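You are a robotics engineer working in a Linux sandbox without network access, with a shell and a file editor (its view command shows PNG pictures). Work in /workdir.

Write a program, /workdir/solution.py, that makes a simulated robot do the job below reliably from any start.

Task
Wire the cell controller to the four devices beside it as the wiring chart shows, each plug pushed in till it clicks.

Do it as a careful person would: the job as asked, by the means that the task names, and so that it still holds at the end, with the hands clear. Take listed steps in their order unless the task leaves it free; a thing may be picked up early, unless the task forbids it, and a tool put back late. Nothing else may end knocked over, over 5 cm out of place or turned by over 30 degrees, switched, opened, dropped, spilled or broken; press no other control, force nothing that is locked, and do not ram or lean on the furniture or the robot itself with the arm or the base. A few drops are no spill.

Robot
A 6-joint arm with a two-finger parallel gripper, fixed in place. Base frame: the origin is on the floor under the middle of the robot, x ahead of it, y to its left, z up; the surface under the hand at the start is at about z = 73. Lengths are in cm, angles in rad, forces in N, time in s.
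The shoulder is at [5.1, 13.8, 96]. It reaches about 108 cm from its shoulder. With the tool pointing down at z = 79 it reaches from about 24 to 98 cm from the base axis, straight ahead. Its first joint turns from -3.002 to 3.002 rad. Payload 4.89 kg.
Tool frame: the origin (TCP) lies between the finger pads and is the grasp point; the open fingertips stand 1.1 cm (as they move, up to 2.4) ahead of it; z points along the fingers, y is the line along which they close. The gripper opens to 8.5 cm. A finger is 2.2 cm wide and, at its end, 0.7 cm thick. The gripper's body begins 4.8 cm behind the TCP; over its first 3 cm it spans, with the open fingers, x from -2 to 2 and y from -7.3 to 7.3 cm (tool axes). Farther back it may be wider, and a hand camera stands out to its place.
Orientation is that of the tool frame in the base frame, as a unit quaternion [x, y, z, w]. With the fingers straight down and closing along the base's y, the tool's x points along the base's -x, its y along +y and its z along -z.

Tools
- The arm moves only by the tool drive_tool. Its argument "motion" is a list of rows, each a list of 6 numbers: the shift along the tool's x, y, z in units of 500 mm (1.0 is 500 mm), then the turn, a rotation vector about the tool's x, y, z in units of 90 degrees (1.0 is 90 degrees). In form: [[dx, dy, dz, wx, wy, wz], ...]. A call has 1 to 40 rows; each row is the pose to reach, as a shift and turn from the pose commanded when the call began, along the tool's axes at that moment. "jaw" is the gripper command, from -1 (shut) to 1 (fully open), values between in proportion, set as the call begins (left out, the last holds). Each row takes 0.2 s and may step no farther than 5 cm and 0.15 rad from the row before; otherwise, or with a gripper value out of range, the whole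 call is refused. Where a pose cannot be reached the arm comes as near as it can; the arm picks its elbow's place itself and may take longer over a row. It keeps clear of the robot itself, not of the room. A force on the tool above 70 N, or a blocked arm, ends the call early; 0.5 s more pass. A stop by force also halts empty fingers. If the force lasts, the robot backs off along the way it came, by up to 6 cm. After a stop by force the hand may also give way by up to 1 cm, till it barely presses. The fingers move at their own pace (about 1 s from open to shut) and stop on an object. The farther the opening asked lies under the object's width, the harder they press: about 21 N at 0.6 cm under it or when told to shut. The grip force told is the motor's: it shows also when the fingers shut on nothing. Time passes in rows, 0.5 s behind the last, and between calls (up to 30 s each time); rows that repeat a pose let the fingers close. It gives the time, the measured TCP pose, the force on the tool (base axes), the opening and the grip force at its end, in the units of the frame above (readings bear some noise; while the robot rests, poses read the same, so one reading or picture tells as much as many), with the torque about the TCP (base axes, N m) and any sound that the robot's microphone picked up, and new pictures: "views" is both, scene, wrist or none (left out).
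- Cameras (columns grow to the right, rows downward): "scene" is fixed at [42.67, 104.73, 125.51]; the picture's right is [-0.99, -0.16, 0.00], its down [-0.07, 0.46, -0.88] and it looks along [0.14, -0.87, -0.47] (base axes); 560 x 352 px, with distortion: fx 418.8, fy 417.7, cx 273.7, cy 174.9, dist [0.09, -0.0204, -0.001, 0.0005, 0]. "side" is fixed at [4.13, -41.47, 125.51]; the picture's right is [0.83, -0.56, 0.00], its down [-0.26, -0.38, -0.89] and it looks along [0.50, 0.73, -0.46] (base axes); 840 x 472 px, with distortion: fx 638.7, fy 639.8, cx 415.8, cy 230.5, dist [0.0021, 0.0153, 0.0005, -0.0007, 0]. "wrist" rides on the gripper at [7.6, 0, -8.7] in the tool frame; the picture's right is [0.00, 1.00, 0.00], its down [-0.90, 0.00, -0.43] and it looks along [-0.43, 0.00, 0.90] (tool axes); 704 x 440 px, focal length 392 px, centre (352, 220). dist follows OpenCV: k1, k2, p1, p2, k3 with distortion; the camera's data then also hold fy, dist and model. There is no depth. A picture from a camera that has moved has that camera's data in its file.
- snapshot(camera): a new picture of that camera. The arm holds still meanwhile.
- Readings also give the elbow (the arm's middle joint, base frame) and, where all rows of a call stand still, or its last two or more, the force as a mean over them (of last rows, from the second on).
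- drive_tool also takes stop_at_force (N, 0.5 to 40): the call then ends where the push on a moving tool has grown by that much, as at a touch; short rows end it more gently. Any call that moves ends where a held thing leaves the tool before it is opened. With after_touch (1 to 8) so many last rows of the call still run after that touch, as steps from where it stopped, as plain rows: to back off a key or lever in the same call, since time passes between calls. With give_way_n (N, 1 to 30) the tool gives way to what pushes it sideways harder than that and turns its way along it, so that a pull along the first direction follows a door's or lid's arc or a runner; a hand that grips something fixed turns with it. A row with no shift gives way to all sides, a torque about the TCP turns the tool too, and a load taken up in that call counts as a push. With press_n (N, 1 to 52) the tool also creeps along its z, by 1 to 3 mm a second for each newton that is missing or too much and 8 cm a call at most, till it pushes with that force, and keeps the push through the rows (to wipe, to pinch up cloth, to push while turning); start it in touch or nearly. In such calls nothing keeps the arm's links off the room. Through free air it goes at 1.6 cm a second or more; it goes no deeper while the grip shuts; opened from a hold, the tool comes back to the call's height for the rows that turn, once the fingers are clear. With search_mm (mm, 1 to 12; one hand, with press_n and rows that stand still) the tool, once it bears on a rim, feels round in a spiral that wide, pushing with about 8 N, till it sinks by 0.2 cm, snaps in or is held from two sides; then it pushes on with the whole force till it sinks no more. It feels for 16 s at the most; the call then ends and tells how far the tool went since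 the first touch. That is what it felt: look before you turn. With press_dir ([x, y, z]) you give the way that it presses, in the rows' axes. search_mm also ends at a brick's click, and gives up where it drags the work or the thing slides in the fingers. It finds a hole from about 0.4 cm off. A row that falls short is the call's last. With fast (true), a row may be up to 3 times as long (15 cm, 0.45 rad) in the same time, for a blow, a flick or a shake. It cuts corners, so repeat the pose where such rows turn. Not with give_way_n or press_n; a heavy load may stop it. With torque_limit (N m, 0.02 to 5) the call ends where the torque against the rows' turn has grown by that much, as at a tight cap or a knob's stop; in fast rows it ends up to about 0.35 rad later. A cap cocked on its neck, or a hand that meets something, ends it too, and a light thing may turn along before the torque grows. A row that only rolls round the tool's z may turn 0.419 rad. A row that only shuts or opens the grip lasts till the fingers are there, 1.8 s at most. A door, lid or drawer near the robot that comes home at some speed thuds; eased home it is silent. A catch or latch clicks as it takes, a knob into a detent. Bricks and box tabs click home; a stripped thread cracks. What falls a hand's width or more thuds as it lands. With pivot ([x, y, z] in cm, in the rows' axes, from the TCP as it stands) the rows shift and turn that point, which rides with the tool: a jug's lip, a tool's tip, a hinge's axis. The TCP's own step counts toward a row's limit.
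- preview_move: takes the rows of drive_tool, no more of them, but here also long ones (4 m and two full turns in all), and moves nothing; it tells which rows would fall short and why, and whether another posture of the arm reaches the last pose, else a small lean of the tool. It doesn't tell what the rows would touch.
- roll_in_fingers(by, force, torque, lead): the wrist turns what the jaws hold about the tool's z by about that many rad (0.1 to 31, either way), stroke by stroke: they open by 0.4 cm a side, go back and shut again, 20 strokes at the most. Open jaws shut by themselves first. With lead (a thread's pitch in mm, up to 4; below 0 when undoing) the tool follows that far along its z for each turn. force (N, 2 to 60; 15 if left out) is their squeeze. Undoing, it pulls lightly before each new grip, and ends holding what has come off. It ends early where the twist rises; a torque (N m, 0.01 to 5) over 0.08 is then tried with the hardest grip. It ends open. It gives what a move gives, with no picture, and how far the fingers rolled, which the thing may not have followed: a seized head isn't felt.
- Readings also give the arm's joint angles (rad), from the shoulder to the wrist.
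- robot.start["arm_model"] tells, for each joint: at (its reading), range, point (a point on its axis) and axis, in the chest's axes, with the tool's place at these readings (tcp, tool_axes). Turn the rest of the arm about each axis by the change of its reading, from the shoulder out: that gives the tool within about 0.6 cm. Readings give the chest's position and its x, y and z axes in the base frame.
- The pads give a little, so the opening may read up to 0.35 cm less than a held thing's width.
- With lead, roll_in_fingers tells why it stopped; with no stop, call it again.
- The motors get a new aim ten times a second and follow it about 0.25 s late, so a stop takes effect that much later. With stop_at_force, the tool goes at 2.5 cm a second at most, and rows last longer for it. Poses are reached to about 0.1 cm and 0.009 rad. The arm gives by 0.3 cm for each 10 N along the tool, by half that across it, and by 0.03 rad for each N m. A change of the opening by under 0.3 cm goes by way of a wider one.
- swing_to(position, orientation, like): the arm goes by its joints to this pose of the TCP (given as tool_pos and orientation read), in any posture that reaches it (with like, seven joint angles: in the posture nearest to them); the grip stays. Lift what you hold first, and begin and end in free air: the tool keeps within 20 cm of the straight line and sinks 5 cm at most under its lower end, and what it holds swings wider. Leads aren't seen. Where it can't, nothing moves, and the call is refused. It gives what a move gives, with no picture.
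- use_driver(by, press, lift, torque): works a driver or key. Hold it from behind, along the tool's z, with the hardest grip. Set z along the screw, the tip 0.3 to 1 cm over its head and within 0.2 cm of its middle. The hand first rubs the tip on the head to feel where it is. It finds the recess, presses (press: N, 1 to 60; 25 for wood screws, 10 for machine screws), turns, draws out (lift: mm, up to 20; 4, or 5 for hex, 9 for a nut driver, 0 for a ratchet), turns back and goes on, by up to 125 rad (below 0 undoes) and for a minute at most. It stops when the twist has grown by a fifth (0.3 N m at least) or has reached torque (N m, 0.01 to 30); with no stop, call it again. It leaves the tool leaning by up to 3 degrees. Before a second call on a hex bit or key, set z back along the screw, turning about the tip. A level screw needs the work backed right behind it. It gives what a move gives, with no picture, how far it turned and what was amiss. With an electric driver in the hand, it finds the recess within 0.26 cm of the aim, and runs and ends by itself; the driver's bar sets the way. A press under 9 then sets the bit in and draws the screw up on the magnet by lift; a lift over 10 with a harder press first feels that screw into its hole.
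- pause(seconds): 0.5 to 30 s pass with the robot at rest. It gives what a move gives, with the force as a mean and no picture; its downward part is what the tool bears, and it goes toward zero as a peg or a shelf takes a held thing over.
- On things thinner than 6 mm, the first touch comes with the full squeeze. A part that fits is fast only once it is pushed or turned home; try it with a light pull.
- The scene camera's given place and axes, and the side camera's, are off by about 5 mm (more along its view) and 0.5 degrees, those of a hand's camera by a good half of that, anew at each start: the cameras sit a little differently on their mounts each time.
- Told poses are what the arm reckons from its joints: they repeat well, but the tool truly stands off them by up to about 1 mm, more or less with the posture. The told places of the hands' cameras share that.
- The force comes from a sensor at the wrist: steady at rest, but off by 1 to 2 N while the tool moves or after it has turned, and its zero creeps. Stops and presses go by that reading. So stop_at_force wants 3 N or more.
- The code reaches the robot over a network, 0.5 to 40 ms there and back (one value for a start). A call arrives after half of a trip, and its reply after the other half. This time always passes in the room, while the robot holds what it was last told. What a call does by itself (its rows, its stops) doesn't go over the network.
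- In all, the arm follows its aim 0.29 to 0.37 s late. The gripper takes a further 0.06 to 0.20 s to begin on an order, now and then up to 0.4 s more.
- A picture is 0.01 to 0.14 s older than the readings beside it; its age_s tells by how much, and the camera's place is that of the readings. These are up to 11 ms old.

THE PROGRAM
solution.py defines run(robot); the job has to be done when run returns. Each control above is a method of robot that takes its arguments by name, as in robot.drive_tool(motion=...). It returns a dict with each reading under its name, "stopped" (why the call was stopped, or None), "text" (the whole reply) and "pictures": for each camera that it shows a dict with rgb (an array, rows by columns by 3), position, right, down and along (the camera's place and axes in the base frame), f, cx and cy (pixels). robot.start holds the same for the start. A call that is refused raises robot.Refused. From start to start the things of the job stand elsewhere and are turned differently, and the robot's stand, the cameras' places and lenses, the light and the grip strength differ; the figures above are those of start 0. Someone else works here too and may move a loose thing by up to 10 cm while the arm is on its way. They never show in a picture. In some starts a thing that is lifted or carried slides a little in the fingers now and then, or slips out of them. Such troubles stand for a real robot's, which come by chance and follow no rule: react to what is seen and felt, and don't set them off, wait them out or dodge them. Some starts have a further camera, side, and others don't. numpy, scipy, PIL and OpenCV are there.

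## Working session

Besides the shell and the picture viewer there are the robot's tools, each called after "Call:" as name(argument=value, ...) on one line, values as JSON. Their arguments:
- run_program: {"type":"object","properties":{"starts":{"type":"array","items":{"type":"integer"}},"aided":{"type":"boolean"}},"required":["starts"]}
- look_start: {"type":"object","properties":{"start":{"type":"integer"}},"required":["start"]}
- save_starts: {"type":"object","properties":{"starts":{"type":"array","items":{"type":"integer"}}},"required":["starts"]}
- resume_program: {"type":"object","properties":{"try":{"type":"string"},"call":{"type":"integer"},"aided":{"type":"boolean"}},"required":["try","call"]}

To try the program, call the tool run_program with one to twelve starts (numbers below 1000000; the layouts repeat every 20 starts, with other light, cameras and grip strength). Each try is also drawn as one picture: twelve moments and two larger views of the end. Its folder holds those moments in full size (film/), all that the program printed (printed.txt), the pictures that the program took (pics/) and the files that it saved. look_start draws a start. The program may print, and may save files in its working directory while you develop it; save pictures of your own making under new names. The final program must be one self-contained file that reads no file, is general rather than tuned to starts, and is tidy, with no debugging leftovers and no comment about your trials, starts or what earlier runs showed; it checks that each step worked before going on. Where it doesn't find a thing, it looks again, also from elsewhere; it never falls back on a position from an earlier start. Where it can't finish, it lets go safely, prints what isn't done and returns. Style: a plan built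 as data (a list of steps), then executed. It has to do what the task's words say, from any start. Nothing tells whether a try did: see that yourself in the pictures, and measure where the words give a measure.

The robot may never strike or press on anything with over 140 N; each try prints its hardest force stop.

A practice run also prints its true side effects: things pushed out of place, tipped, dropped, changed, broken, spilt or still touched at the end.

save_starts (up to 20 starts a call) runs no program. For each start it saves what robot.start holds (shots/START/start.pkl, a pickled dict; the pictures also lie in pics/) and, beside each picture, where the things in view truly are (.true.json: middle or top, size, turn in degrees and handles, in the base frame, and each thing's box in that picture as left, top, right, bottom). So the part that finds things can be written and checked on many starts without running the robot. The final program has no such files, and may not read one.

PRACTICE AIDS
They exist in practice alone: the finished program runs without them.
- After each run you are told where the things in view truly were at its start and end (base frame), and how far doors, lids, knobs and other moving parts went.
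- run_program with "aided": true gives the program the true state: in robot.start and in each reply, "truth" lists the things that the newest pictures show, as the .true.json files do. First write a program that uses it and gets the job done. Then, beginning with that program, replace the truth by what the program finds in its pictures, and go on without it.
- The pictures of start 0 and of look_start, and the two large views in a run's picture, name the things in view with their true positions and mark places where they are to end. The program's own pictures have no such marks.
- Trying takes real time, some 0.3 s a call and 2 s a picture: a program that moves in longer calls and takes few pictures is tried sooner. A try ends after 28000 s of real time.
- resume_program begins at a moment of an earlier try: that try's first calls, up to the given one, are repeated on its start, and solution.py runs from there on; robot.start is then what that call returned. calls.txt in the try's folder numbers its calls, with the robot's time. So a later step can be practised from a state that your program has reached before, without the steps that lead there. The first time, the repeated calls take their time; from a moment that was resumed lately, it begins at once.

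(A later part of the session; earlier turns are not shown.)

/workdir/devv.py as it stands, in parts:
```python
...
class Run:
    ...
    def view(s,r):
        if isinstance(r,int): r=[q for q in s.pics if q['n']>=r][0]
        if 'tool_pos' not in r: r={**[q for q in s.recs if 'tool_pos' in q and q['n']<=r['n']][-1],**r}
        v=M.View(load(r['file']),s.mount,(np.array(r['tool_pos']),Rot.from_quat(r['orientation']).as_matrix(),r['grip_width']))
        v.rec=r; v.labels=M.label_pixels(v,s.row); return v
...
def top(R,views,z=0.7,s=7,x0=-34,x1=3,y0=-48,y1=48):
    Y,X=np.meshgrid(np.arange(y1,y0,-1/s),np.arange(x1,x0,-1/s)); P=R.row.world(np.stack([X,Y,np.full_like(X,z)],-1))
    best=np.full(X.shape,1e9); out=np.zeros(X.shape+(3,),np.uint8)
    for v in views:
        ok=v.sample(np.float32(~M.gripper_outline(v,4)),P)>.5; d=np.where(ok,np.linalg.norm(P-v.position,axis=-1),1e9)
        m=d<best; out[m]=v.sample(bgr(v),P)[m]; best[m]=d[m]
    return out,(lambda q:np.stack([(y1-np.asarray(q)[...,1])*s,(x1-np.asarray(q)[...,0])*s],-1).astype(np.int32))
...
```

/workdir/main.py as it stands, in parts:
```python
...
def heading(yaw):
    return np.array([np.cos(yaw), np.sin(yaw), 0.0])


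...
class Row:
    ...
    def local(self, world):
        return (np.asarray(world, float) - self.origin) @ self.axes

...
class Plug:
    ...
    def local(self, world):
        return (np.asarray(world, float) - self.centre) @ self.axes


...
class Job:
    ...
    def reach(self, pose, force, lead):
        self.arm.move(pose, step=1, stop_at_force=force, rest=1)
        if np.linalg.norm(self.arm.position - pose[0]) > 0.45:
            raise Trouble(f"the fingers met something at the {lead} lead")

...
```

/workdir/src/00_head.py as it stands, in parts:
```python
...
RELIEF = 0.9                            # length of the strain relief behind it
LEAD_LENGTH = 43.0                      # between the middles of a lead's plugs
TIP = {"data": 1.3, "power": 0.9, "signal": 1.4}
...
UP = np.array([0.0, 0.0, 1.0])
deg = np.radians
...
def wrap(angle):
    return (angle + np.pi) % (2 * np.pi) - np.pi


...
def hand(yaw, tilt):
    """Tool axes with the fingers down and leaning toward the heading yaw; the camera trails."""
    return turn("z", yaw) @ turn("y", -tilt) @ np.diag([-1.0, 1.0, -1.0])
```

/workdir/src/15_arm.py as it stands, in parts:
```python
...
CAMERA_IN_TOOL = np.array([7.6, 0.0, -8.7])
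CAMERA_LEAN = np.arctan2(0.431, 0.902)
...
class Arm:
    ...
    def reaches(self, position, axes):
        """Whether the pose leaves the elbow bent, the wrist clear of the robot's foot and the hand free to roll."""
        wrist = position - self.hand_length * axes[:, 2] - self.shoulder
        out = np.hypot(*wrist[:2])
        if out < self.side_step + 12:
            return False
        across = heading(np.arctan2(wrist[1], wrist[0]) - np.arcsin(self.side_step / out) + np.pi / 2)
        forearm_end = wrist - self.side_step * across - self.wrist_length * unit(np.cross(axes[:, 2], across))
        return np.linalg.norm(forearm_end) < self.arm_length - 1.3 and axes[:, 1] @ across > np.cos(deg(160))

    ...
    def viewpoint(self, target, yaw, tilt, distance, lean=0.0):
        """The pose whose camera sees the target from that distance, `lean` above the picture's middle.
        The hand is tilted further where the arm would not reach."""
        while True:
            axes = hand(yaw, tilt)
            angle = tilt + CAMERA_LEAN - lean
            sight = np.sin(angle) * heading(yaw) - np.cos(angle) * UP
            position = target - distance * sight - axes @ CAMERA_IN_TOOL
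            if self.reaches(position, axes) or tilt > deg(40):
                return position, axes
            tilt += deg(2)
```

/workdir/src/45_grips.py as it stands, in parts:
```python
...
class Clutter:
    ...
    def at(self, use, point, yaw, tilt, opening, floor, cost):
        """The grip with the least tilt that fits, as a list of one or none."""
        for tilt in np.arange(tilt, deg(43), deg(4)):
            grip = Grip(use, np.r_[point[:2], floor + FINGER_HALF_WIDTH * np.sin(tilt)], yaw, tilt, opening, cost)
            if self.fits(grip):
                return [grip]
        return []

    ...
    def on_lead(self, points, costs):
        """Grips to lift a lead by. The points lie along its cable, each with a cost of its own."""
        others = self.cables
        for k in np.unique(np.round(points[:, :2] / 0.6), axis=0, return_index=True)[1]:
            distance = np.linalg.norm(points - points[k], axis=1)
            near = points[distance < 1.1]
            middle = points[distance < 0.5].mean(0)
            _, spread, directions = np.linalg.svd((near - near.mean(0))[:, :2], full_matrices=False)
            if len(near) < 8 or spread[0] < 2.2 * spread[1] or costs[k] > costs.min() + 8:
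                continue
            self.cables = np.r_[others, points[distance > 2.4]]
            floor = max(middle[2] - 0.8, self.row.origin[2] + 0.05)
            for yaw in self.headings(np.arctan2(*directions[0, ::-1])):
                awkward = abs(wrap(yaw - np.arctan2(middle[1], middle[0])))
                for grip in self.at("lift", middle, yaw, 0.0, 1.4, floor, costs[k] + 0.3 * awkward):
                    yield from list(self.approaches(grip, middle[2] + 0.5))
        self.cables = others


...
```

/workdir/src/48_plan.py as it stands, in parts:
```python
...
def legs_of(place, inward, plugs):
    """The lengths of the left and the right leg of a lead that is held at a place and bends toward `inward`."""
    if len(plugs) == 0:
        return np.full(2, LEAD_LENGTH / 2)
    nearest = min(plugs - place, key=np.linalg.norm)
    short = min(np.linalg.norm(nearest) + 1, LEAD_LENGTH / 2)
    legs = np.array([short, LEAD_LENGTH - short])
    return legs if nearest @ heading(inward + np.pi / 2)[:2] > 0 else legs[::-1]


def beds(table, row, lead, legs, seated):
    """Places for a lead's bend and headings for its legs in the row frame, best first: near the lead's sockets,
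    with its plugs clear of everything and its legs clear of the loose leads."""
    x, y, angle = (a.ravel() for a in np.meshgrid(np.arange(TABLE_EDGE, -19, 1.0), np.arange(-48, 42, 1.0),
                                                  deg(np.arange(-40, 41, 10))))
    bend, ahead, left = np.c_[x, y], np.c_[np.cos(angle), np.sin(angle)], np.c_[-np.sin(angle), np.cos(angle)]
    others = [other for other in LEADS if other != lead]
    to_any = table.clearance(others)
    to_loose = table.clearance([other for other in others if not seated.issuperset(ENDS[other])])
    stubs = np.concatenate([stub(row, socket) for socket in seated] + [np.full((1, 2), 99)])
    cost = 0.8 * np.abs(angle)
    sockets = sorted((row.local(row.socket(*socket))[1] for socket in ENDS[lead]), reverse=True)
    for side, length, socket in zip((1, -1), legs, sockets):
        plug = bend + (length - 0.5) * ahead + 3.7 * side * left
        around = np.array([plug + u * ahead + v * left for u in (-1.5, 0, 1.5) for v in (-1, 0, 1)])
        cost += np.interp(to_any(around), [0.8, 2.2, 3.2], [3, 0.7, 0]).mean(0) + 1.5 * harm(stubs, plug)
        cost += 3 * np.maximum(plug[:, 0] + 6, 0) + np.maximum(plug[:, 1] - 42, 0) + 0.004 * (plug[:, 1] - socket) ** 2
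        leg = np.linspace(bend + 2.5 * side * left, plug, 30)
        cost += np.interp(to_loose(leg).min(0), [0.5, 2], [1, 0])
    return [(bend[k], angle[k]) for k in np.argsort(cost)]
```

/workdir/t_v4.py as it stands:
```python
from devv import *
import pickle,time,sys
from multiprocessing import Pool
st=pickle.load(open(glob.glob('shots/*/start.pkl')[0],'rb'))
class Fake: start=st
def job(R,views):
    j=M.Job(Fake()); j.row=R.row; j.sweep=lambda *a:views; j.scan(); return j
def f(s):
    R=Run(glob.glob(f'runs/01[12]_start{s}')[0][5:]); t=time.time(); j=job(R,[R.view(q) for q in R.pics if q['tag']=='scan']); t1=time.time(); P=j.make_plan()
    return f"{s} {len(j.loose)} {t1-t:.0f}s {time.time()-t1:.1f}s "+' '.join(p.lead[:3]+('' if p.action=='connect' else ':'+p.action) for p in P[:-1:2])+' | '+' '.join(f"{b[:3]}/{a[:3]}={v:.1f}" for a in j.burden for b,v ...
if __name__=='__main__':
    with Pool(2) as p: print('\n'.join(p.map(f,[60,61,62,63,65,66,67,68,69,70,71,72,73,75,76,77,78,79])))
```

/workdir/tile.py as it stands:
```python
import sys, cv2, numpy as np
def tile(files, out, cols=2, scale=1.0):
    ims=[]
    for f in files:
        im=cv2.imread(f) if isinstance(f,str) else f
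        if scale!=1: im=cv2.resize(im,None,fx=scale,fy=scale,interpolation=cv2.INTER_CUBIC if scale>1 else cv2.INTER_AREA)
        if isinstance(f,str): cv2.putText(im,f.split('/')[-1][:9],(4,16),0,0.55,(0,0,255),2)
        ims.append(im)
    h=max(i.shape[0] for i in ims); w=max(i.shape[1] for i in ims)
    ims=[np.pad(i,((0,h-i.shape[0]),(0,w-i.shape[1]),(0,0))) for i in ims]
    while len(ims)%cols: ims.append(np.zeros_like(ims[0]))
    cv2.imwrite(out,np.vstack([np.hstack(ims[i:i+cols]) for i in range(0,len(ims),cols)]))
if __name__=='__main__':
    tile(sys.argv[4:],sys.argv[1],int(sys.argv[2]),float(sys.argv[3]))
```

View /workdir/v/a.png

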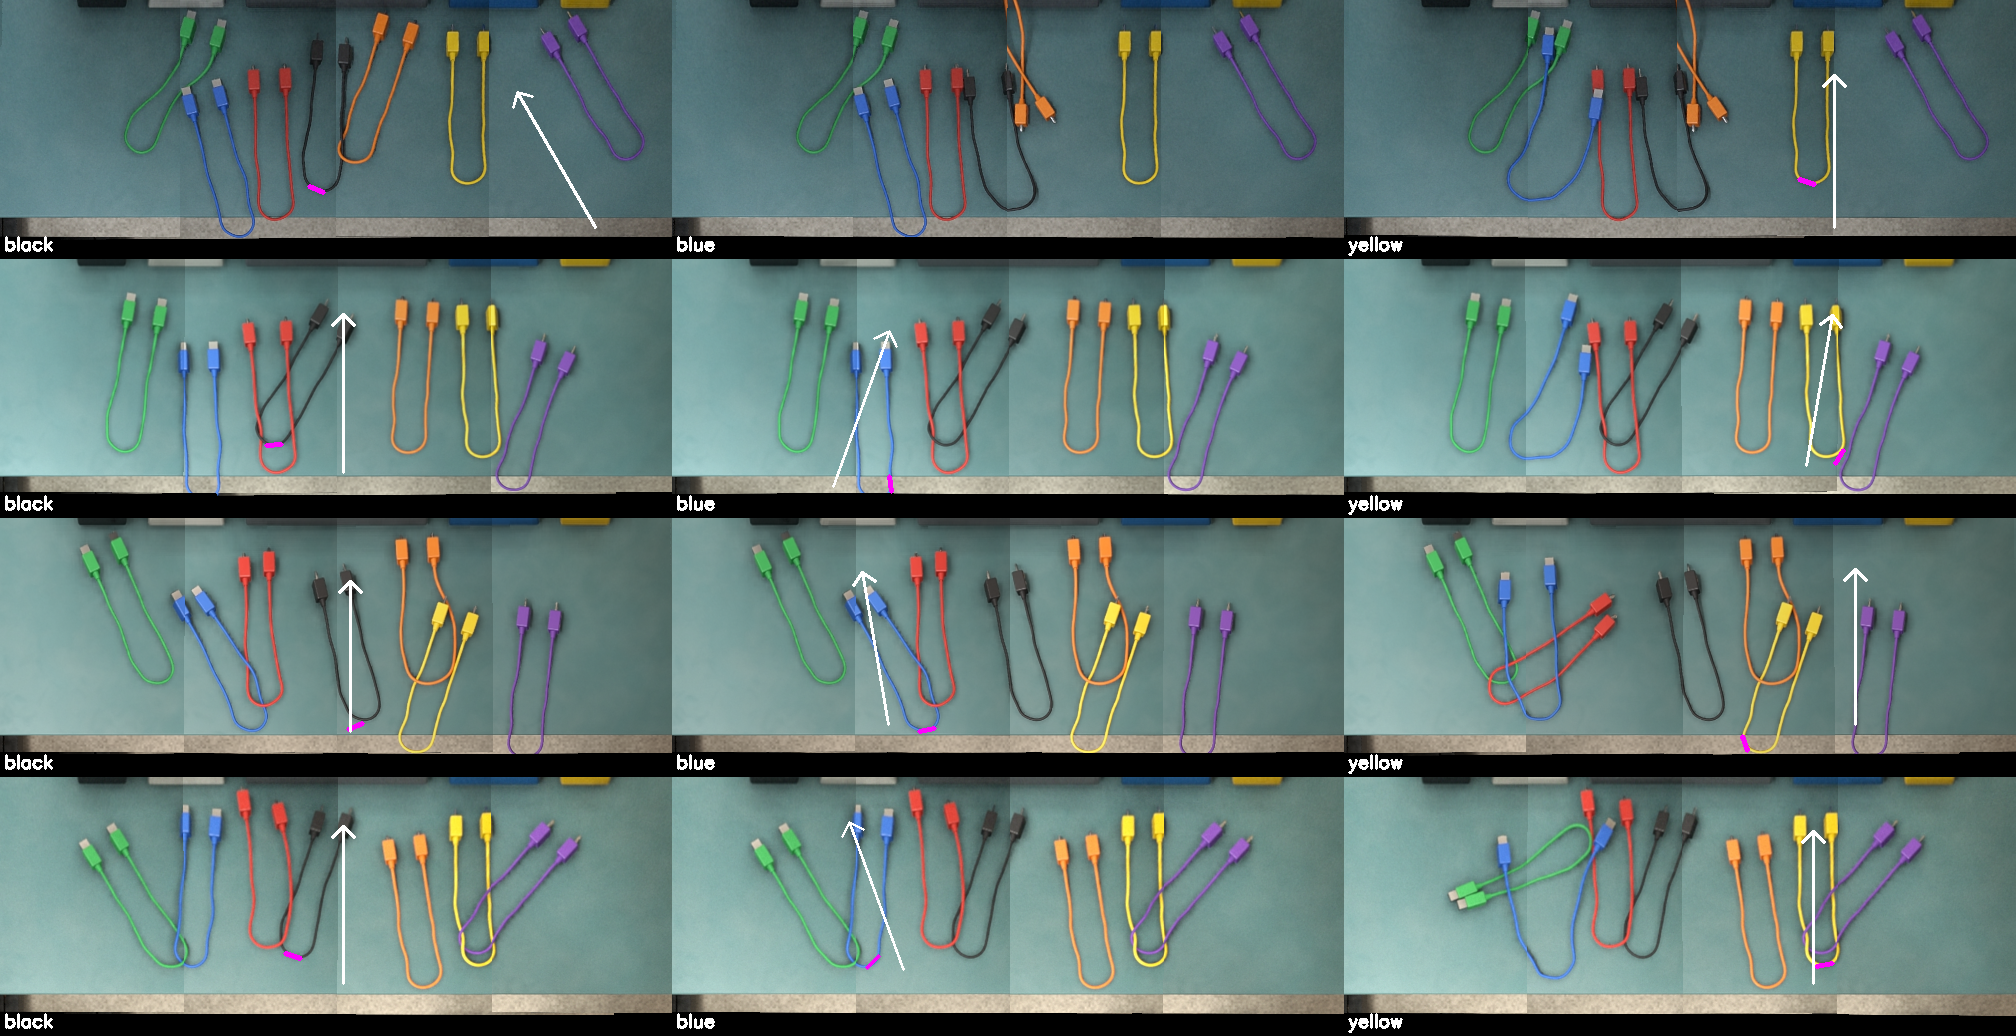

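```bash
cd /workdir && python - <<'E'
from t_v4 import *
for run in ['013_start60','013_start68','013_start71']:
    R=Run(run); j=M.Job(Fake()); print(run,R.row.origin.round(1),round(np.degrees(R.row.yaw)), j.arm.side_step, j.arm.shoulder, j.arm.hand_length)
    Q=[q for q in R.pics if q['tag']=='apex'][:9]
    for k in range(0,9,3):
        print('  ',[(R.row.local(q['cams']['wrist']).round().tolist(),round(np.degrees(np.arcsin(Rot.from_quat(q['orientation']).as_matrix()[:,2]@M.heading(R.row.yaw))))) for q in Q[k:k+3]])
o=[]
for s in range(60,80):
    if s in (64,74): continue
    R=Run(glob.glob(f'runs/01[12]_start{s}')[0][5:]); o.append((s,R.row.local(j.arm.shoulder)[:2].round().tolist()))
print(o)
E
```

```text
013_start60 [66.5 30.5 73. ] 0 13.401668 [ 5.99  0.   96.  ] 24.198484565893313
   [([-33.0, 13.0, 25.0], -8), ([-41.0, 5.0, 25.0], 8), ([-33.0, -3.0, 25.0], -8)]
   [([-33.0, 20.0, 25.0], -8), ([-41.0, 12.0, 25.0], 8), ([-33.0, 4.0, 25.0], -8)]
   [([-29.0, -11.0, 25.0], -8), ([-36.0, -19.0, 25.0], 8), ([-28.0, -27.0, 25.0], -8)]
013_start68 [66.5 15.5 73. ] 0 13.401668 [ 5.99  0.   96.  ] 24.198484565893313
   [([-33.0, 18.0, 25.0], -8), ([-41.0, 10.0, 25.0], 8), ([-33.0, 2.0, 25.0], -8)]
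   [([-33.0, 25.0, 25.0], -8), ([-41.0, 17.0, 25.0], 8), ([-33.0, 9.0, 25.0], -8)]
   [([-31.0, -13.0, 25.0], -8), ([-38.0, -21.0, 25.0], 8), ([-31.0, -29.0, 25.0], -8)]
013_start71 [76.4 25.5 73. ] 0 13.401668 [ 5.99  0.   96.  ] 24.198484565893313
   [([-33.0, 20.0, 25.0], -8), ([-41.0, 12.0, 25.0], 8), ([-33.0, 4.0, 25.0], -8)]
   [([-33.0, 19.0, 25.0], -8), ([-40.0, 11.0, 25.0], 8), ([-33.0, 3.0, 25.0], -8)]
   [([-33.0, -1.0, 25.0], -8), ([-41.0, -9.0, 25.0], 8), ([-33.0, -17.0, 25.0], -8)]
[(60, [-60.0, -30.0]), (61, [-70.0, -25.0]), (62, [-65.0, -15.0]), (63, [-60.0, -31.0]), (65, [-60.0, -30.0]), (66, [-61.0, -30.0]), (67, [-71.0, -21.0]), (68, [-60.0, -16.0]), (69, [-55.0, -25.0]), (70, [-65.0, -30.0]), (71, [-70.0, -25.0]), (72, [-75.0, -20.0]), (73, [-57.0, -26.0]), (75, [-55.0, -25.0]), (76, [-60.0, -30.0]), (77, [-61.0, -36.0]), (78, [-76.0, -30.0]), (79, [-67.0, -31.0])]
```

```bash
cd /workdir && python - <<'E'
def sub(p,a,b,n=1):
    s=open(p).read(); assert a in s,(p,a[:60]); open(p,'w').write(s.replace(a,b,n))
sub('src/15_arm.py','self.side_step + 12','self.side_step + 8')
s=open('src/15_arm.py').read(); i=s.index('        The hand is tilted further')
s=s[:i]+'''        The hand is tilted more or less where the arm would not reach."""
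        def pose(tilt):
            axes, angle = hand(yaw, tilt), tilt + CAMERA_LEAN - lean
            sight = np.sin(angle) * heading(yaw) - np.cos(angle) * UP
            return target - distance * sight - axes @ CAMERA_IN_TOOL, axes

        poses = (pose(other) for other in sorted(deg(np.arange(-20, 43, 2)), key=lambda other: abs(other - tilt)))
        return next((p for p in itertools.chain([pose(tilt)], poses) if self.reaches(*p)), pose(tilt))


'''
open('src/15_arm.py','w').write(s)
sub('src/00_head.py','LEAD_LENGTH = 43.0 ','LEAD_LENGTH = 42.5 ')
sub('src/48_plan.py','np.linalg.norm(nearest) + 1,','np.linalg.norm(nearest) + 1.3,')
sub('src/48_plan.py','(length - 0.5) * ahead','(length - 1.5) * ahead')
sub('src/48_plan.py','plug[:, 0] + 6, 0','plug[:, 0] + 6.5, 0')
sub('src/45_grips.py','''                awkward = abs(wrap(yaw - np.arctan2(middle[1], middle[0])))
                for grip in self.at("lift", middle, yaw, 0.0, 1.4, floor, costs[k] + 0.3 * awkward):''','''                twist = abs(wrap(yaw - np.arctan2(middle[1], middle[0])))
                cost = costs[k] + 0.3 * twist + 2 * (floor - self.row.origin[2])
                for grip in self.at("lift", middle, yaw, 0.0, 1.4, floor, cost):''')
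E
./build.sh exp_log.py exp_dev.py; python t_v4b.py | cut -c1-110
```

```text
013_start68 black [-25.6   8.8   0.1] 93 2.3 [0. 0. 0.] [-7.7 -2.  25.7] [-29.5  -2.    2.9] 0.6 0.1s
013_start68 blue [-31.2  16.8   0. ] 7 2.5 [0. 0. 0.] [-10.1  17.2  26.7] [-31.5  25.    2.9] 0.7 0.1s
013_start68 yellow [-27.2 -21.1   0. ] -86 1.5 [0. 0. 0.] [ -6.8 -21.6  24.9] [-27.5 -18.    2.9] 1.0 0.1s
013_start71 black [-27.1  -5.5   0. ] -42 2.1 [0. 0. 0.] [-5.8 -2.  25.6] [-27.5  -2.    2.9] 0.8 0.1s
013_start71 blue [-29.3  11.6   0. ] 103 1.6 [0. 0. 0.] [-6.6 20.7 25.1] [-27.5  17.    2.9] 1.1 0.1s
013_start71 yellow [-31.2  -9.3   0. ] 20 1.3 [0. 0. 0.] [ -6.1 -25.   25.3] [-27.5 -25.    2.9] 0.8 0.1s
013_start60 black [-26.1   2.8   0. ] 67 1.6 [0. 0. 0.] [-12.9 -26.3  25.3] [-31.5 -37.    2.9] 0.7 0.1s
013_start60 the blue lead lies where the fingers can't get at it
013_start60 yellow [-25.  -18.1   0. ] 73 1.4 [0. 0. 0.] [ -9.5 -23.   24.9] [-30.5 -23.    2.9] 0.8 0.1s
013_start73 black [-24.6   6.1   0. ] 69 1.8 [0. 0. 0.] [-6.2 -0.2 25.6] [-27.5  -4.    2.9] 0.6 0.1s
013_start73 blue [-25.5  19.3   0. ] -46 2.2 [0. 0. 0.] [-6.3 22.3 25.4] [-26.5  15.    2.9] 0.9 0.1s
013_start73 yellow [-25.8 -20.    0. ] 86 4.5 [ 0.8 -0.9  1.4] [ -5.5 -20.   24.9] [-26.5 -20.    2.9] 1.0 0.1
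```

Call:
run_program(starts=[80,81,82,88,95,91,84,94])

```text
start 80: the program ran to its end; ended at 909 s after 382 calls; force stops 0; side effects: none; picture: runs/014_start80/film.png
truly, at the start (base frame, cm): blue lead middle [41.9, 46.2, 73.3]; blue plug middle [52.4, 51.3, 73.7], turned -75.0 degrees; blue plug middle [53.5, 47.0, 73.7], turned -75.0 degrees; green lead middle [52.9, 55.1, 73.3]; green plug middle [63.1, 51.5, 73.7], turned -106.0 degrees; green plug middle [61.8, 47.3, 73.7], turned -106.0 degrees; red lead middle [44.5, 39.5, 73.3]; red plug middle [55.7, 42.3, 73.7], turned -87.0 degrees; red plug middle [55.9, 37.9, 73.7], turned -87.0 degrees; orange lead middle [52.2, 25.7, 73.4]; orange plug middle [63.5, 24.1, 73.7], turned -107.0 degrees; orange plug middle [62.2, 19.9, 73.7], turned -109.0 degrees; black lead middle [48.3, 32.2, 73.4]; black plug middle [60.0, 33.4, 73.7], turned -94.0 degrees; black plug middle [59.5, 29.2, 73.7], turned -94.0 degrees; purple lead middle [52.4, -7.8, 73.3]
truly, at the end (base frame, cm): blue lead middle [55.6, 52.1, 74.3]; blue plug middle [65.3, 64.0, 75.8], turned -90.0 degrees; blue plug middle [65.3, 40.7, 75.8], turned -90.0 degrees; green lead middle [56.2, 44.4, 74.2]; green plug middle [65.3, 37.3, 75.8], turned -90.0 degrees; green plug middle [65.3, 49.8, 75.8], turned -90.0 degrees; red lead middle [55.0, 44.2, 74.5]; red plug middle [65.1, 54.2, 75.8], turned -90.0 degrees; red plug middle [65.1, 33.9, 75.8], turned -90.0 degrees; orange lead middle [54.8, 21.1, 74.4]; orange plug middle [65.1, 30.5, 75.8], turned -90.0 degrees; orange plug middle [65.1, 11.8, 75.8], turned -90.0 degrees; black lead middle [55.5, 15.7, 74.4]; black plug middle [65.3, 27.1,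 75.8], turned -90.0 degrees; black plug middle [65.3, 4.2, 75.8], turned -91.0 degrees; purple lead middle [54.5, 16.2, 74.5]
END real 1066 calls 382 {'connect': 15, 'free': 2, 'check': 1}

start 81: the program ran to its end; ended at 1080 s after 420 calls; force stops 0; side effects: none; picture: runs/014_start81/film.png
truly, at the start (base frame, cm): blue lead middle [62.6, 39.1, 73.4]; blue plug middle [71.1, 47.1, 73.7], turned -57.0 degrees; blue plug middle [73.4, 43.4, 73.7], turned -58.0 degrees; green lead middle [52.3, 50.5, 73.3]; green plug middle [64.0, 50.3, 73.7], turned -102.0 degrees; green plug middle [63.1, 46.0, 73.7], turned -102.0 degrees; red lead middle [58.2, 34.6, 73.3]; red plug middle [69.3, 37.5, 73.7], turned -86.0 degrees; red plug middle [69.6, 33.1, 73.7], turned -87.0 degrees; orange lead middle [61.4, 10.8, 73.3]; orange plug middle [71.2, 16.4, 73.7], turned -67.0 degrees; orange plug middle [72.9, 12.4, 73.7], turned -67.0 degrees; black lead middle [59.4, 24.5, 73.3]; black plug middle [70.5, 27.9, 73.7], turned -84.0 degrees; black plug middle [71.0, 23.5, 73.7], turned -84.0 degrees; purple lead middle [50.9, -2.0, 73.3]
truly, at the end (base frame, cm): blue lead middle [65.6, 47.3, 74.4]; blue plug middle [75.3, 59.0, 75.8], turned -90.0 degrees; blue plug middle [75.3, 35.7, 75.8], turned -90.0 degrees; green lead middle [64.3, 38.7, 74.3]; green plug middle [75.3, 44.8, 75.8], turned -90.0 degrees; green plug middle [75.3, 32.3, 75.8], turned -90.0 degrees; red lead middle [65.0, 39.2, 74.7]; red plug middle [75.1, 49.2, 75.8], turned -90.0 degrees; red plug middle [75.1, 28.9, 75.8], turned -90.0 degrees; orange lead middle [64.9, 16.5, 74.3]; orange plug middle [75.1, 25.5, 75.8], turned -90.0 degrees; orange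 plug middle [75.1, 6.8, 75.8], turned -90.0 degrees; black lead middle [65.5, 10.7, 74.5]; black plug middle [75.3, 22.1, 75.8], turned -90.0 degrees; black plug middle [75.3, -0.8, 75.8], turned -90.0 degrees; purple lead middle [64.4, 10.9, 74.6]
218 ! the fingers shut to 2.00 cm at the red lead
END real 1256 calls 420 {'connect': 15, 'free': 4, 'check': 1}

start 82: the program ran to its end; ended at 1757 s after 663 calls; force stops 0; side effects: none; picture: runs/014_start82/film.png
truly, at the start (base frame, cm): blue lead middle [49.8, 38.2, 73.3]; blue plug middle [61.5, 38.4, 73.7], turned -100.0 degrees; blue plug middle [60.7, 34.0, 73.7], turned -100.0 degrees; green lead middle [48.7, 51.0, 73.3]; green plug middle [60.0, 48.1, 73.7], turned -115.0 degrees; green plug middle [58.1, 44.1, 73.7], turned -115.0 degrees; red lead middle [55.1, 28.6, 73.3]; red plug middle [66.5, 30.4, 73.7], turned -92.0 degrees; red plug middle [66.3, 26.0, 73.7], turned -92.0 degrees; orange lead middle [52.3, 12.5, 73.4]; orange plug middle [62.3, 8.3, 73.7], turned -127.0 degrees; orange plug middle [61.3, 4.6, 73.7], turned -122.0 degrees; black lead middle [56.5, 17.3, 73.4]; black plug middle [68.3, 17.4, 73.7], turned -97.0 degrees; black plug middle [67.2, 13.2, 73.7], turned -100.0 degrees; purple lead middle [49.5, -11.1, 73.3]
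truly, at the end (base frame, cm): blue lead middle [60.5, 37.3, 74.6]; blue plug middle [70.3, 49.0, 75.8], turned -90.0 degrees; blue plug middle [70.3, 25.7, 75.8], turned -90.0 degrees; green lead middle [59.2, 28.3, 74.4]; green plug middle [70.3, 34.8, 75.8], turned -90.0 degrees; green plug middle [70.3, 22.3, 75.8], turned -89.0 degrees; red lead middle [60.0, 29.2, 74.3]; red plug middle [70.1, 39.2, 75.8], turned -90.0 degrees; red plug middle [70.1, 18.9, 75.8], turned -91.0 degrees; orange lead middle [51.0, -6.6, 75.2]; orange plug middle [57.5, 4.9, 74.1], turned 70.0 degrees; orange plug middle [50.9, -4.0, 73.7], turned -21.0 degrees; black lead middle [62.2, 0.6, 76.5]; black plug middle [70.3, 12.1, 75.8], turned -89.0 degrees; black plug middle [70.3, -10.8, 75.8], turned -91.0 degrees; purple lead middle [61.6, -0.5, 76.2]
263 ! the orange lead is caught
272 ! the orange plug is not where it was
290 ! the orange lead is caught
308 ! the orange lead is caught
344 ! the orange plug is not where it was
351 ! the orange plug is not where it was
358 ! the orange plug is not where it was
365 ! the orange plug is not where it was
391 ! the orange lead is caught
404 ! the fingers shut to 2.12 cm at the orange lead
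486 ! the orange lead is caught
530 ! the fingers shut to 2.07 cm at the orange lead
543 ! the fingers shut to 2.07 cm at the orange lead
556 ! the fingers shut to 2.07 cm at the orange lead
604 ! the orange lead is caught
634 ! the fingers shut to 2.04 cm at the orange lead
649 ! the orange lead is caught
not done: the orange lead in controller 4
not done: the orange lead in valve block POWER
END real 2367 calls 663 {'connect': 28, 'free': 7, 'unplug': 2, 'check': 1}

start 88: the program ran to its end; ended at 2780 s after 978 calls; force stops 0; side effects: none; picture: runs/014_start88/film.png
truly, at the start (base frame, cm): blue lead middle [41.5, 34.7, 73.3]; blue plug middle [52.9, 37.3, 73.7], turned -88.0 degrees; blue plug middle [53.1, 32.9, 73.7], turned -88.0 degrees; green lead middle [48.1, 45.0, 73.3]; green plug middle [59.7, 45.2, 73.7], turned -100.0 degrees; green plug middle [59.0, 40.9, 73.7], turned -100.0 degrees; red lead middle [45.4, 24.4, 73.6]; red plug middle [56.5, 27.9, 73.7], turned -83.0 degrees; red plug middle [56.7, 22.7, 73.7], turned -87.0 degrees; orange lead middle [48.2, 4.8, 73.3]; orange plug middle [59.6, 6.2, 73.7], turned -94.0 degrees; orange plug middle [59.3, 1.8, 73.7], turned -94.0 degrees; black lead middle [48.3, 21.7, 73.4]; black plug middle [59.3, 18.0, 73.7], turned -120.0 degrees; black plug middle [57.2, 14.1, 73.7], turned -117.0 degrees; purple lead middle [42.6, -11.6, 73.3]
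truly, at the end (base frame, cm): blue lead middle [57.1, 34.1, 74.9]; blue plug middle [65.2, 48.9, 75.8], turned -87.0 degrees; blue plug middle [65.2, 25.7, 75.8], turned -89.0 degrees; green lead middle [54.3, 28.7, 74.4]; green plug middle [65.3, 34.8, 75.8], turned -90.0 degrees; green plug middle [65.3, 22.3, 75.8], turned -90.0 degrees; red lead middle [55.0, 29.0, 74.1]; red plug middle [65.1, 39.2, 75.8], turned -89.0 degrees; red plug middle [65.1, 18.9, 75.8], turned -91.0 degrees; orange lead middle [54.8, 6.1, 74.3]; orange plug middle [65.1, 15.5, 75.8], turned -90.0 degrees; orange plug middle [65.1, -3.2, 75.8], turned -91.0 degrees; black lead middle [57.0, 1.2, 75.1]; black plug middle [65.3, -10.8, 75.8], turned -90.0 degrees; black plug middle [65.3, 12.1, 75.8], turned 91.0 degrees; purple lead middle [54.5, 0.7, 74.3]
167 ! the green lead is caught
185 ! the green lead is caught
205 ! the green lead is caught
223 ! the green lead is caught
294 ! the green lead is caught
314 ! the green lead is caught
334 ! the green lead is caught
398 ! the black lead is caught
415 ! the black lead is caught
437 ! the black lead is caught
454 ! the black lead is caught
471 ! the black lead is caught
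515 ! the black lead is caught
534 ! the black lead is caught
552 ! the black lead is caught
571 ! the black lead is caught
601 ! the black lead is caught
677 ! the fingers met something at the yellow lead
742 ! the green lead is caught
835 ! the black lead is caught
844 ! the black plug is not where it was
851 ! the black plug is not where it was
862 ! the fingers shut to 0.00 cm at the black lead
871 ! the black plug is not where it was
878 ! the black plug is not where it was
892 ! the black lead is caught
901 ! the black plug is not where it was
908 ! the black plug is not where it was
END real 3649 calls 978 {'connect': 39, 'free': 12, 'unplug': 3, 'check': 1}

start 95: the program ran to its end; ended at 1924 s after 746 calls; force stops 0; side effects: none; picture: runs/014_start95/film.png
truly, at the start (base frame, cm): blue lead middle [42.6, 46.1, 73.4]; blue plug middle [55.3, 47.4, 73.7], turned -87.0 degrees; blue plug middle [52.5, 43.4, 73.7], turned -85.0 degrees; green lead middle [42.4, 50.9, 73.4]; green plug middle [50.5, 59.3, 73.7], turned -55.0 degrees; green plug middle [53.1, 55.7, 73.7], turned -55.0 degrees; red lead middle [47.9, 38.0, 73.3]; red plug middle [59.3, 36.5, 73.7], turned -109.0 degrees; red plug middle [57.9, 32.3, 73.7], turned -109.0 degrees; orange lead middle [39.3, 20.8, 73.4]; orange plug middle [50.7, 18.8, 73.7], turned -111.0 degrees; orange plug middle [49.0, 14.5, 73.7], turned -111.0 degrees; black lead middle [46.0, 21.6, 73.9]; black plug middle [56.7, 25.9, 73.7], turned -78.0 degrees; black plug middle [57.6, 21.6, 73.7], turned -78.0 degrees; purple lead middle [34.6, -2.9, 73.3]
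truly, at the end (base frame, cm): blue lead middle [41.4, 52.3, 74.3]; blue plug middle [29.1, 44.9, 64.4], turned 50.0 degrees; blue plug middle [60.3, 59.0, 75.8], turned 90.0 degrees; green lead middle [49.2, 39.1, 74.8]; green plug middle [60.2, 44.8, 75.9], turned -89.0 degrees; green plug middle [60.3, 32.3, 75.7], turned -90.0 degrees; red lead middle [50.1, 39.9, 74.6]; red plug middle [60.1, 49.2, 75.9], turned -90.0 degrees; red plug middle [60.1, 29.0, 75.9], turned -93.0 degrees; orange lead middle [52.2, 17.9, 75.3]; orange plug middle [60.1, 25.5, 75.8], turned -90.0 degrees; orange plug middle [60.1, 6.8, 75.8], turned -90.0 degrees; black lead middle [57.7, 12.6, 76.5]; black plug middle [60.3, 22.1, 75.8], turned -89.0 degrees; black plug middle [60.3, -0.8, 75.8], turned -91.0 degrees; purple lead middle [52.1, 9.0, 74.4]
206 ! the blue lead is caught
242 ! the blue plug is not where it was
256 ! the fingers shut to 0.00 cm at the blue lead
286 ! the fingers shut to 2.07 cm at the blue lead
302 ! the fingers shut to 0.00 cm at the blue lead
377 ! the fingers shut to 0.56 cm at the blue lead
450 ! the fingers met something at the purple lead
482 ! the purple plug did not click into controller 6
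548 ! the blue lead is caught
571 ! the blue plug did not click into controller 1
not done: the blue lead in controller 1
END real 2291 calls 746 {'connect': 25, 'free': 7, 'search': 4, 'unplug': 3, 'check': 1}

start 91: the program ran to its end; ended at 2216 s after 780 calls; force stops 0; side effects: none; picture: runs/014_start91/film.png
truly, at the start (base frame, cm): blue lead middle [54.9, 40.4, 73.4]; blue plug middle [64.5, 47.7, 73.7], turned -60.0 degrees; blue plug middle [65.2, 44.2, 73.7], turned -55.0 degrees; green lead middle [61.4, 53.8, 73.3]; green plug middle [70.8, 60.6, 73.7], turned -65.0 degrees; green plug middle [72.7, 56.6, 73.7], turned -65.0 degrees; red lead middle [59.0, 36.3, 73.4]; red plug middle [69.9, 38.6, 73.7], turned -87.0 degrees; red plug middle [70.7, 35.2, 73.7], turned -89.0 degrees; orange lead middle [61.5, 12.6, 73.4]; orange plug middle [72.4, 16.1, 73.7], turned -86.0 degrees; orange plug middle [72.7, 11.7, 73.7], turned -86.0 degrees; black lead middle [56.6, 23.2, 73.3]; black plug middle [67.2, 28.0, 73.7], turned -77.0 degrees; black plug middle [68.2, 23.8, 73.7], turned -77.0 degrees; purple lead middle [51.5, -2.1, 73.3]
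truly, at the end (base frame, cm): blue lead middle [57.9, 44.0, 74.0]; blue plug middle [71.3, 35.8, 73.8], turned 90.0 degrees; blue plug middle [64.1, 55.3, 73.8], turned 6.0 degrees; green lead middle [64.2, 38.6, 74.4]; green plug middle [75.3, 44.8, 75.8], turned -90.0 degrees; green plug middle [75.3, 32.3, 75.8], turned -90.0 degrees; red lead middle [64.9, 39.1, 74.8]; red plug middle [75.0, 49.2, 75.8], turned -89.0 degrees; red plug middle [75.1, 28.9, 75.8], turned -91.0 degrees; orange lead middle [64.8, 15.8, 74.3]; orange plug middle [75.1, 25.5, 75.8], turned -90.0 degrees; orange plug middle [75.1, 6.8, 75.8], turned -90.0 degrees; black lead middle [65.6, 10.7, 74.3]; black plug middle [75.3, 22.1, 75.8], turned -90.0 degrees; black plug middle [75.3, -0.8, 75.8], turned -90.0 degrees; purple lead middle [64.5, 10.9, 74.4]
111 ! the blue lead is caught
136 ! the blue plug did not click into code reader DATA
205 ! the blue plug did not click into controller 1
233 ! the blue plug did not click into controller 1
286 ! the blue plug is not where it was
293 ! the blue plug is not where it was
300 ! the blue plug is not where it was
521 ! the blue plug is not where it was
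573 ! the blue plug did not click into controller 1
600 ! the blue plug did not click into controller 1
668 ! the blue plug did not click into code reader DATA
695 ! the blue plug did not click into code reader DATA
722 ! the blue plug did not click into code reader DATA
749 ! the blue plug did not click into code reader DATA
not done: the blue lead in code reader DATA
not done: the blue lead in controller 1
END real 2632 calls 780 {'connect': 28, 'free': 6, 'search': 1, 'unplug': 3, 'check': 1}

start 84: the program ran to its end; ended at 1075 s after 412 calls; force stops 0; side effects: none; picture: runs/014_start84/film.png
truly, at the start (base frame, cm): blue lead middle [50.1, 52.2, 73.4]; blue plug middle [61.6, 53.4, 73.7], turned -96.0 degrees; blue plug middle [61.2, 49.0, 73.7], turned -96.0 degrees; green lead middle [42.7, 46.9, 73.2]; green plug middle [53.9, 50.2, 73.7], turned -84.0 degrees; green plug middle [54.3, 45.8, 73.7], turned -84.0 degrees; red lead middle [51.2, 42.7, 73.3]; red plug middle [62.8, 45.0, 73.7], turned -99.0 degrees; red plug middle [62.1, 40.7, 73.7], turned -99.0 degrees; orange lead middle [54.3, 19.0, 73.3]; orange plug middle [64.4, 23.9, 73.7], turned -74.0 degrees; orange plug middle [66.0, 19.7, 73.7], turned -76.0 degrees; black lead middle [53.7, 26.6, 73.3]; black plug middle [63.3, 33.2, 73.7], turned -67.0 degrees; black plug middle [65.1, 29.1, 73.7], turned -67.0 degrees; purple lead middle [50.5, -4.3, 73.3]
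truly, at the end (base frame, cm): blue lead middle [60.5, 52.3, 74.3]; blue plug middle [70.3, 64.0, 75.8], turned -90.0 degrees; blue plug middle [70.3, 40.7, 75.8], turned -90.0 degrees; green lead middle [59.2, 43.8, 74.5]; green plug middle [70.3, 49.8, 75.7], turned -90.0 degrees; green plug middle [70.3, 37.3, 75.8], turned -90.0 degrees; red lead middle [60.1, 43.5, 74.3]; red plug middle [70.1, 54.2, 75.8], turned -90.0 degrees; red plug middle [70.1, 33.9, 75.8], turned -91.0 degrees; orange lead middle [59.8, 21.1, 74.3]; orange plug middle [70.1, 30.5, 75.8], turned -90.0 degrees; orange plug middle [70.1, 11.8, 75.8], turned -90.0 degrees; black lead middle [60.6, 15.6, 74.3]; black plug middle [70.3, 27.1, 75.8], turned -90.0 degrees; black plug middle [70.3, 4.2, 75.8], turned -90.0 degrees; purple lead middle [59.5, 16.1, 74.5]
276 ! the fingers shut to 1.72 cm at the black lead
END real 1261 calls 412 {'connect': 15, 'free': 4, 'check': 1}

start 94: the program ran to its end; ended at 1321 s after 501 calls; force stops 0; side effects: none; picture: runs/014_start94/film.png
truly, at the start (base frame, cm): blue lead middle [49.1, 42.6, 73.3]; blue plug middle [60.0, 46.9, 73.7], turned -79.0 degrees; blue plug middle [60.8, 42.5, 73.7], turned -79.0 degrees; green lead middle [47.4, 59.1, 73.3]; green plug middle [58.9, 57.6, 73.7], turned -108.0 degrees; green plug middle [57.6, 53.5, 73.7], turned -108.0 degrees; red lead middle [56.7, 34.6, 73.3]; red plug middle [67.7, 37.8, 73.7], turned -85.0 degrees; red plug middle [68.1, 33.4, 73.7], turned -85.0 degrees; orange lead middle [54.1, 20.7, 73.4]; orange plug middle [65.1, 17.2, 73.7], turned -119.0 degrees; orange plug middle [62.9, 13.3, 73.7], turned -118.0 degrees; black lead middle [52.2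, 22.9, 73.5]; black plug middle [62.4, 28.6, 73.7], turned -73.0 degrees; black plug middle [63.9, 24.4, 73.7], turned -71.0 degrees; purple lead middle [44.7, -2.6, 73.3]
truly, at the end (base frame, cm): blue lead middle [60.5, 47.1, 75.0]; blue plug middle [70.3, 59.0, 75.8], turned -90.0 degrees; blue plug middle [70.3, 35.7, 75.8], turned -90.0 degrees; green lead middle [59.2, 38.6, 74.4]; green plug middle [70.3, 44.8, 75.8], turned -90.0 degrees; green plug middle [70.3, 32.3, 75.8], turned -90.0 degrees; red lead middle [60.1, 39.1, 74.3]; red plug middle [70.1, 49.2, 75.8], turned -90.0 degrees; red plug middle [70.1, 28.9, 75.8], turned -90.0 degrees; orange lead middle [59.8, 16.1, 74.6]; orange plug middle [70.1, 25.5, 75.8], turned -90.0 degrees; orange plug middle [70.1, 6.8, 75.8], turned -90.0 degrees; black lead middle [67.6, 13.3, 74.8]; black plug middle [70.3, -0.8, 75.8], turned -90.0 degrees; black plug middle [70.3, 22.1, 75.8], turned -90.0 degrees; purple lead middle [59.4, 10.8, 74.6]
END real 1465 calls 501 {'connect': 19, 'free': 4, 'unplug': 1, 'check': 1}
```

```bash
cd /workdir; cp -r src src_v4; sed -n 1,48p runs/014_start82/steps.txt; python film.py 014_start82 0 400 >/dev/null; cat > film.py <<'E'
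from devv import *
import sys
# film.py RUN lo hi | RUN n,n,.. [y0 y1]: top views of the scans
run=sys.argv[1]; R=Run(run); groups=[]; prev=False
for q in R.pics:
    s=q['tag'].endswith('scan')
    if s and not prev: groups.append([])
    if s: groups[-1].append(q)
    prev=s
a=sys.argv[2:]
if ',' in a[0]: groups=[next(g for g in groups if g[0]['n']>=int(n)) for n in a[0].split(',')]; a=a[1:]
else: groups=[g for g in groups if int(a[0])<=g[0]['n']<=int(a[1])][:12]; a=a[2:]
y0,y1=map(int,a) if a else (-48,48); ims=[]; S=7 if y1-y0>70 else 9
for g in groups:
    im,_=top(R,[R.view(q) for q in g[:8]],s=S,x0=-36,x1=1,y0=y0,y1=y1)
    cv2.putText(im,str(g[0]['n']),(4,36*S),0,.6,(255,255,255),2); ims.append(im)
tile(ims,'v/a.png',max(2,1600//ims[0].shape[1])); print([g[0]['n'] for g in groups])
E
python film.py 014_start82 0,25,50,70,100,230,262,290,308,335,390,410 -42 14
```

```text
14 purple 6 -10.6,-26.3,0.7 -9 m0.99 wire t14 L[0. 0. 0.] c0.0 
36 purple CLAMP -10.8,-30.0,0.7 -56 m0.99 wire t14 L[0. 0. 0.] c0.0 pinned
59 black VENT -4.6,-2.3,0.7 -10 m0.98 wire t14 L[0. 0. 0.] c0.0 
82 black 5 -4.8,-0.4,0.7 50 m0.99 wire t14 L[0. 0. 0.] c0.0 
105 red POWER -5.0,14.9,0.7 -2 m0.99 wire t14 L[0. 0. 0.] c0.0 
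128 red 3 -5.1,10.6,0.7 -19 m0.99 wire t14 L[0. 0. 0.] c0.0 
151 green 2 -13.6,28.7,0.7 -25 m0.99 wire t14 L[0. 0. 0.] c0.0 
173 green DATA -11.3,30.9,0.7 56 m0.99 wire t14 L[0. 0. 0.] c0.0 pinned
193 free blue
   at [-30.   23.8   0. ] yaw 88 c1.6 L[0. 0. 0.] -> [-32.  36.] from [-13.  26.  25.]
213 blue 1 -18.4,22.2,0.7 -25 m0.99 wire t14 L[0. 0. 0.] c0.0 
235 blue DATA -11.7,30.9,0.7 37 m0.99 wire t14 L[0. 0. 0.] c0.8 
254 free orange
   at [-20.5 -13.9   0. ] yaw 58 c3.2 L[0. 0. 0.] -> [-32.  11.] from [-14.  -4.  27.]
263 ! the orange lead is caught
272 ! the orange plug is not where it was
279 orange 4 -15.5,-20.2,1.0 -74 m0.95 wire t14 L[-0.2 -0.9  1.4] c4.6 pinned
290 ! the orange lead is caught
299 free orange
   at [-30.4 -10.2   0. ] yaw 14 c3.1 L[0. 0. 0.] -> [-32.  -4.] from [-8. -4. 28.]
308 ! the orange lead is caught
317 orange 4 -16.6,-19.5,0.7 -92 m0.94 wire t14 L[0.  0.8 1.3] c4.2 pinned
344 ! the orange plug is not where it was
351 ! the orange plug is not where it was
358 ! the orange plug is not where it was
365 ! the orange plug is not where it was
369 unplug orange
382 free orange
   at [-18.3 -16.7   0.9] yaw 31 c6.3 L[0. 0. 0.] -> [-32.  12.] from [-12.  -4.  29.]
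391 ! the orange lead is caught
400 orange 4 -17.4,-10.1,1.2 101 m0.99 wire t14 L[0. 0. 0.] c0.2 pinned
404 ! the fingers shut to 2.12 cm at the orange lead
413 yellow SIGNAL -9.1,-21.4,0.7 8 m0.99 wire t14 L[-2.1  0.   0. ] c2.6 pinned
438 yellow 7 -7.1,-16.4,0.7 40 m0.99 wire t14 L[ 3.5 -0.   0. ] c3.1 pinned
463 orange 4 -16.3,-12.5,1.0 114 m0.99 shift t18 L[0. 0. 0.] c7.4 pinned
477 free orange
   at [-18.8 -24.    0. ] yaw -11 c7.3 L[0. 0. 0.] -> [-32.  -3.] from [ -9. -22.  33.]
486 ! the orange lead is caught
495 orange 4 -14.0,-13.6,0.9 54 m0.99 wire t14 L[0.  0.8 1.8] c2.7 pinned
526 orange POWER -24.2,-13.0,1.0 106 m0.99 shift t6 L[0. 0. 0.] c7.0 
530 ! the fingers shut to 2.07 cm at the orange lead
539 orange POWER -24.3,-13.0,1.0 107 m0.99 shift t6 L[0. 0. 0.] c8.0 
543 ! the fingers shut to 2.07 cm at the orange lead
552 orange POWER -24.3,-13.0,1.0 107 m0.99 shift t6 L[0. 0. 0.] c8.6 
556 ! the fingers shut to 2.07 cm at the orange lead
565 orange POWER -24.3,-13.0,0.9 107 m0.99 shift t6 L[ 1.4 -0.  -0. ] c8.8 
581 unplug orange
594 free orange
[8, 30, 53, 76, 122, 251, 266, 296, 311, 338, 394, 432]
```

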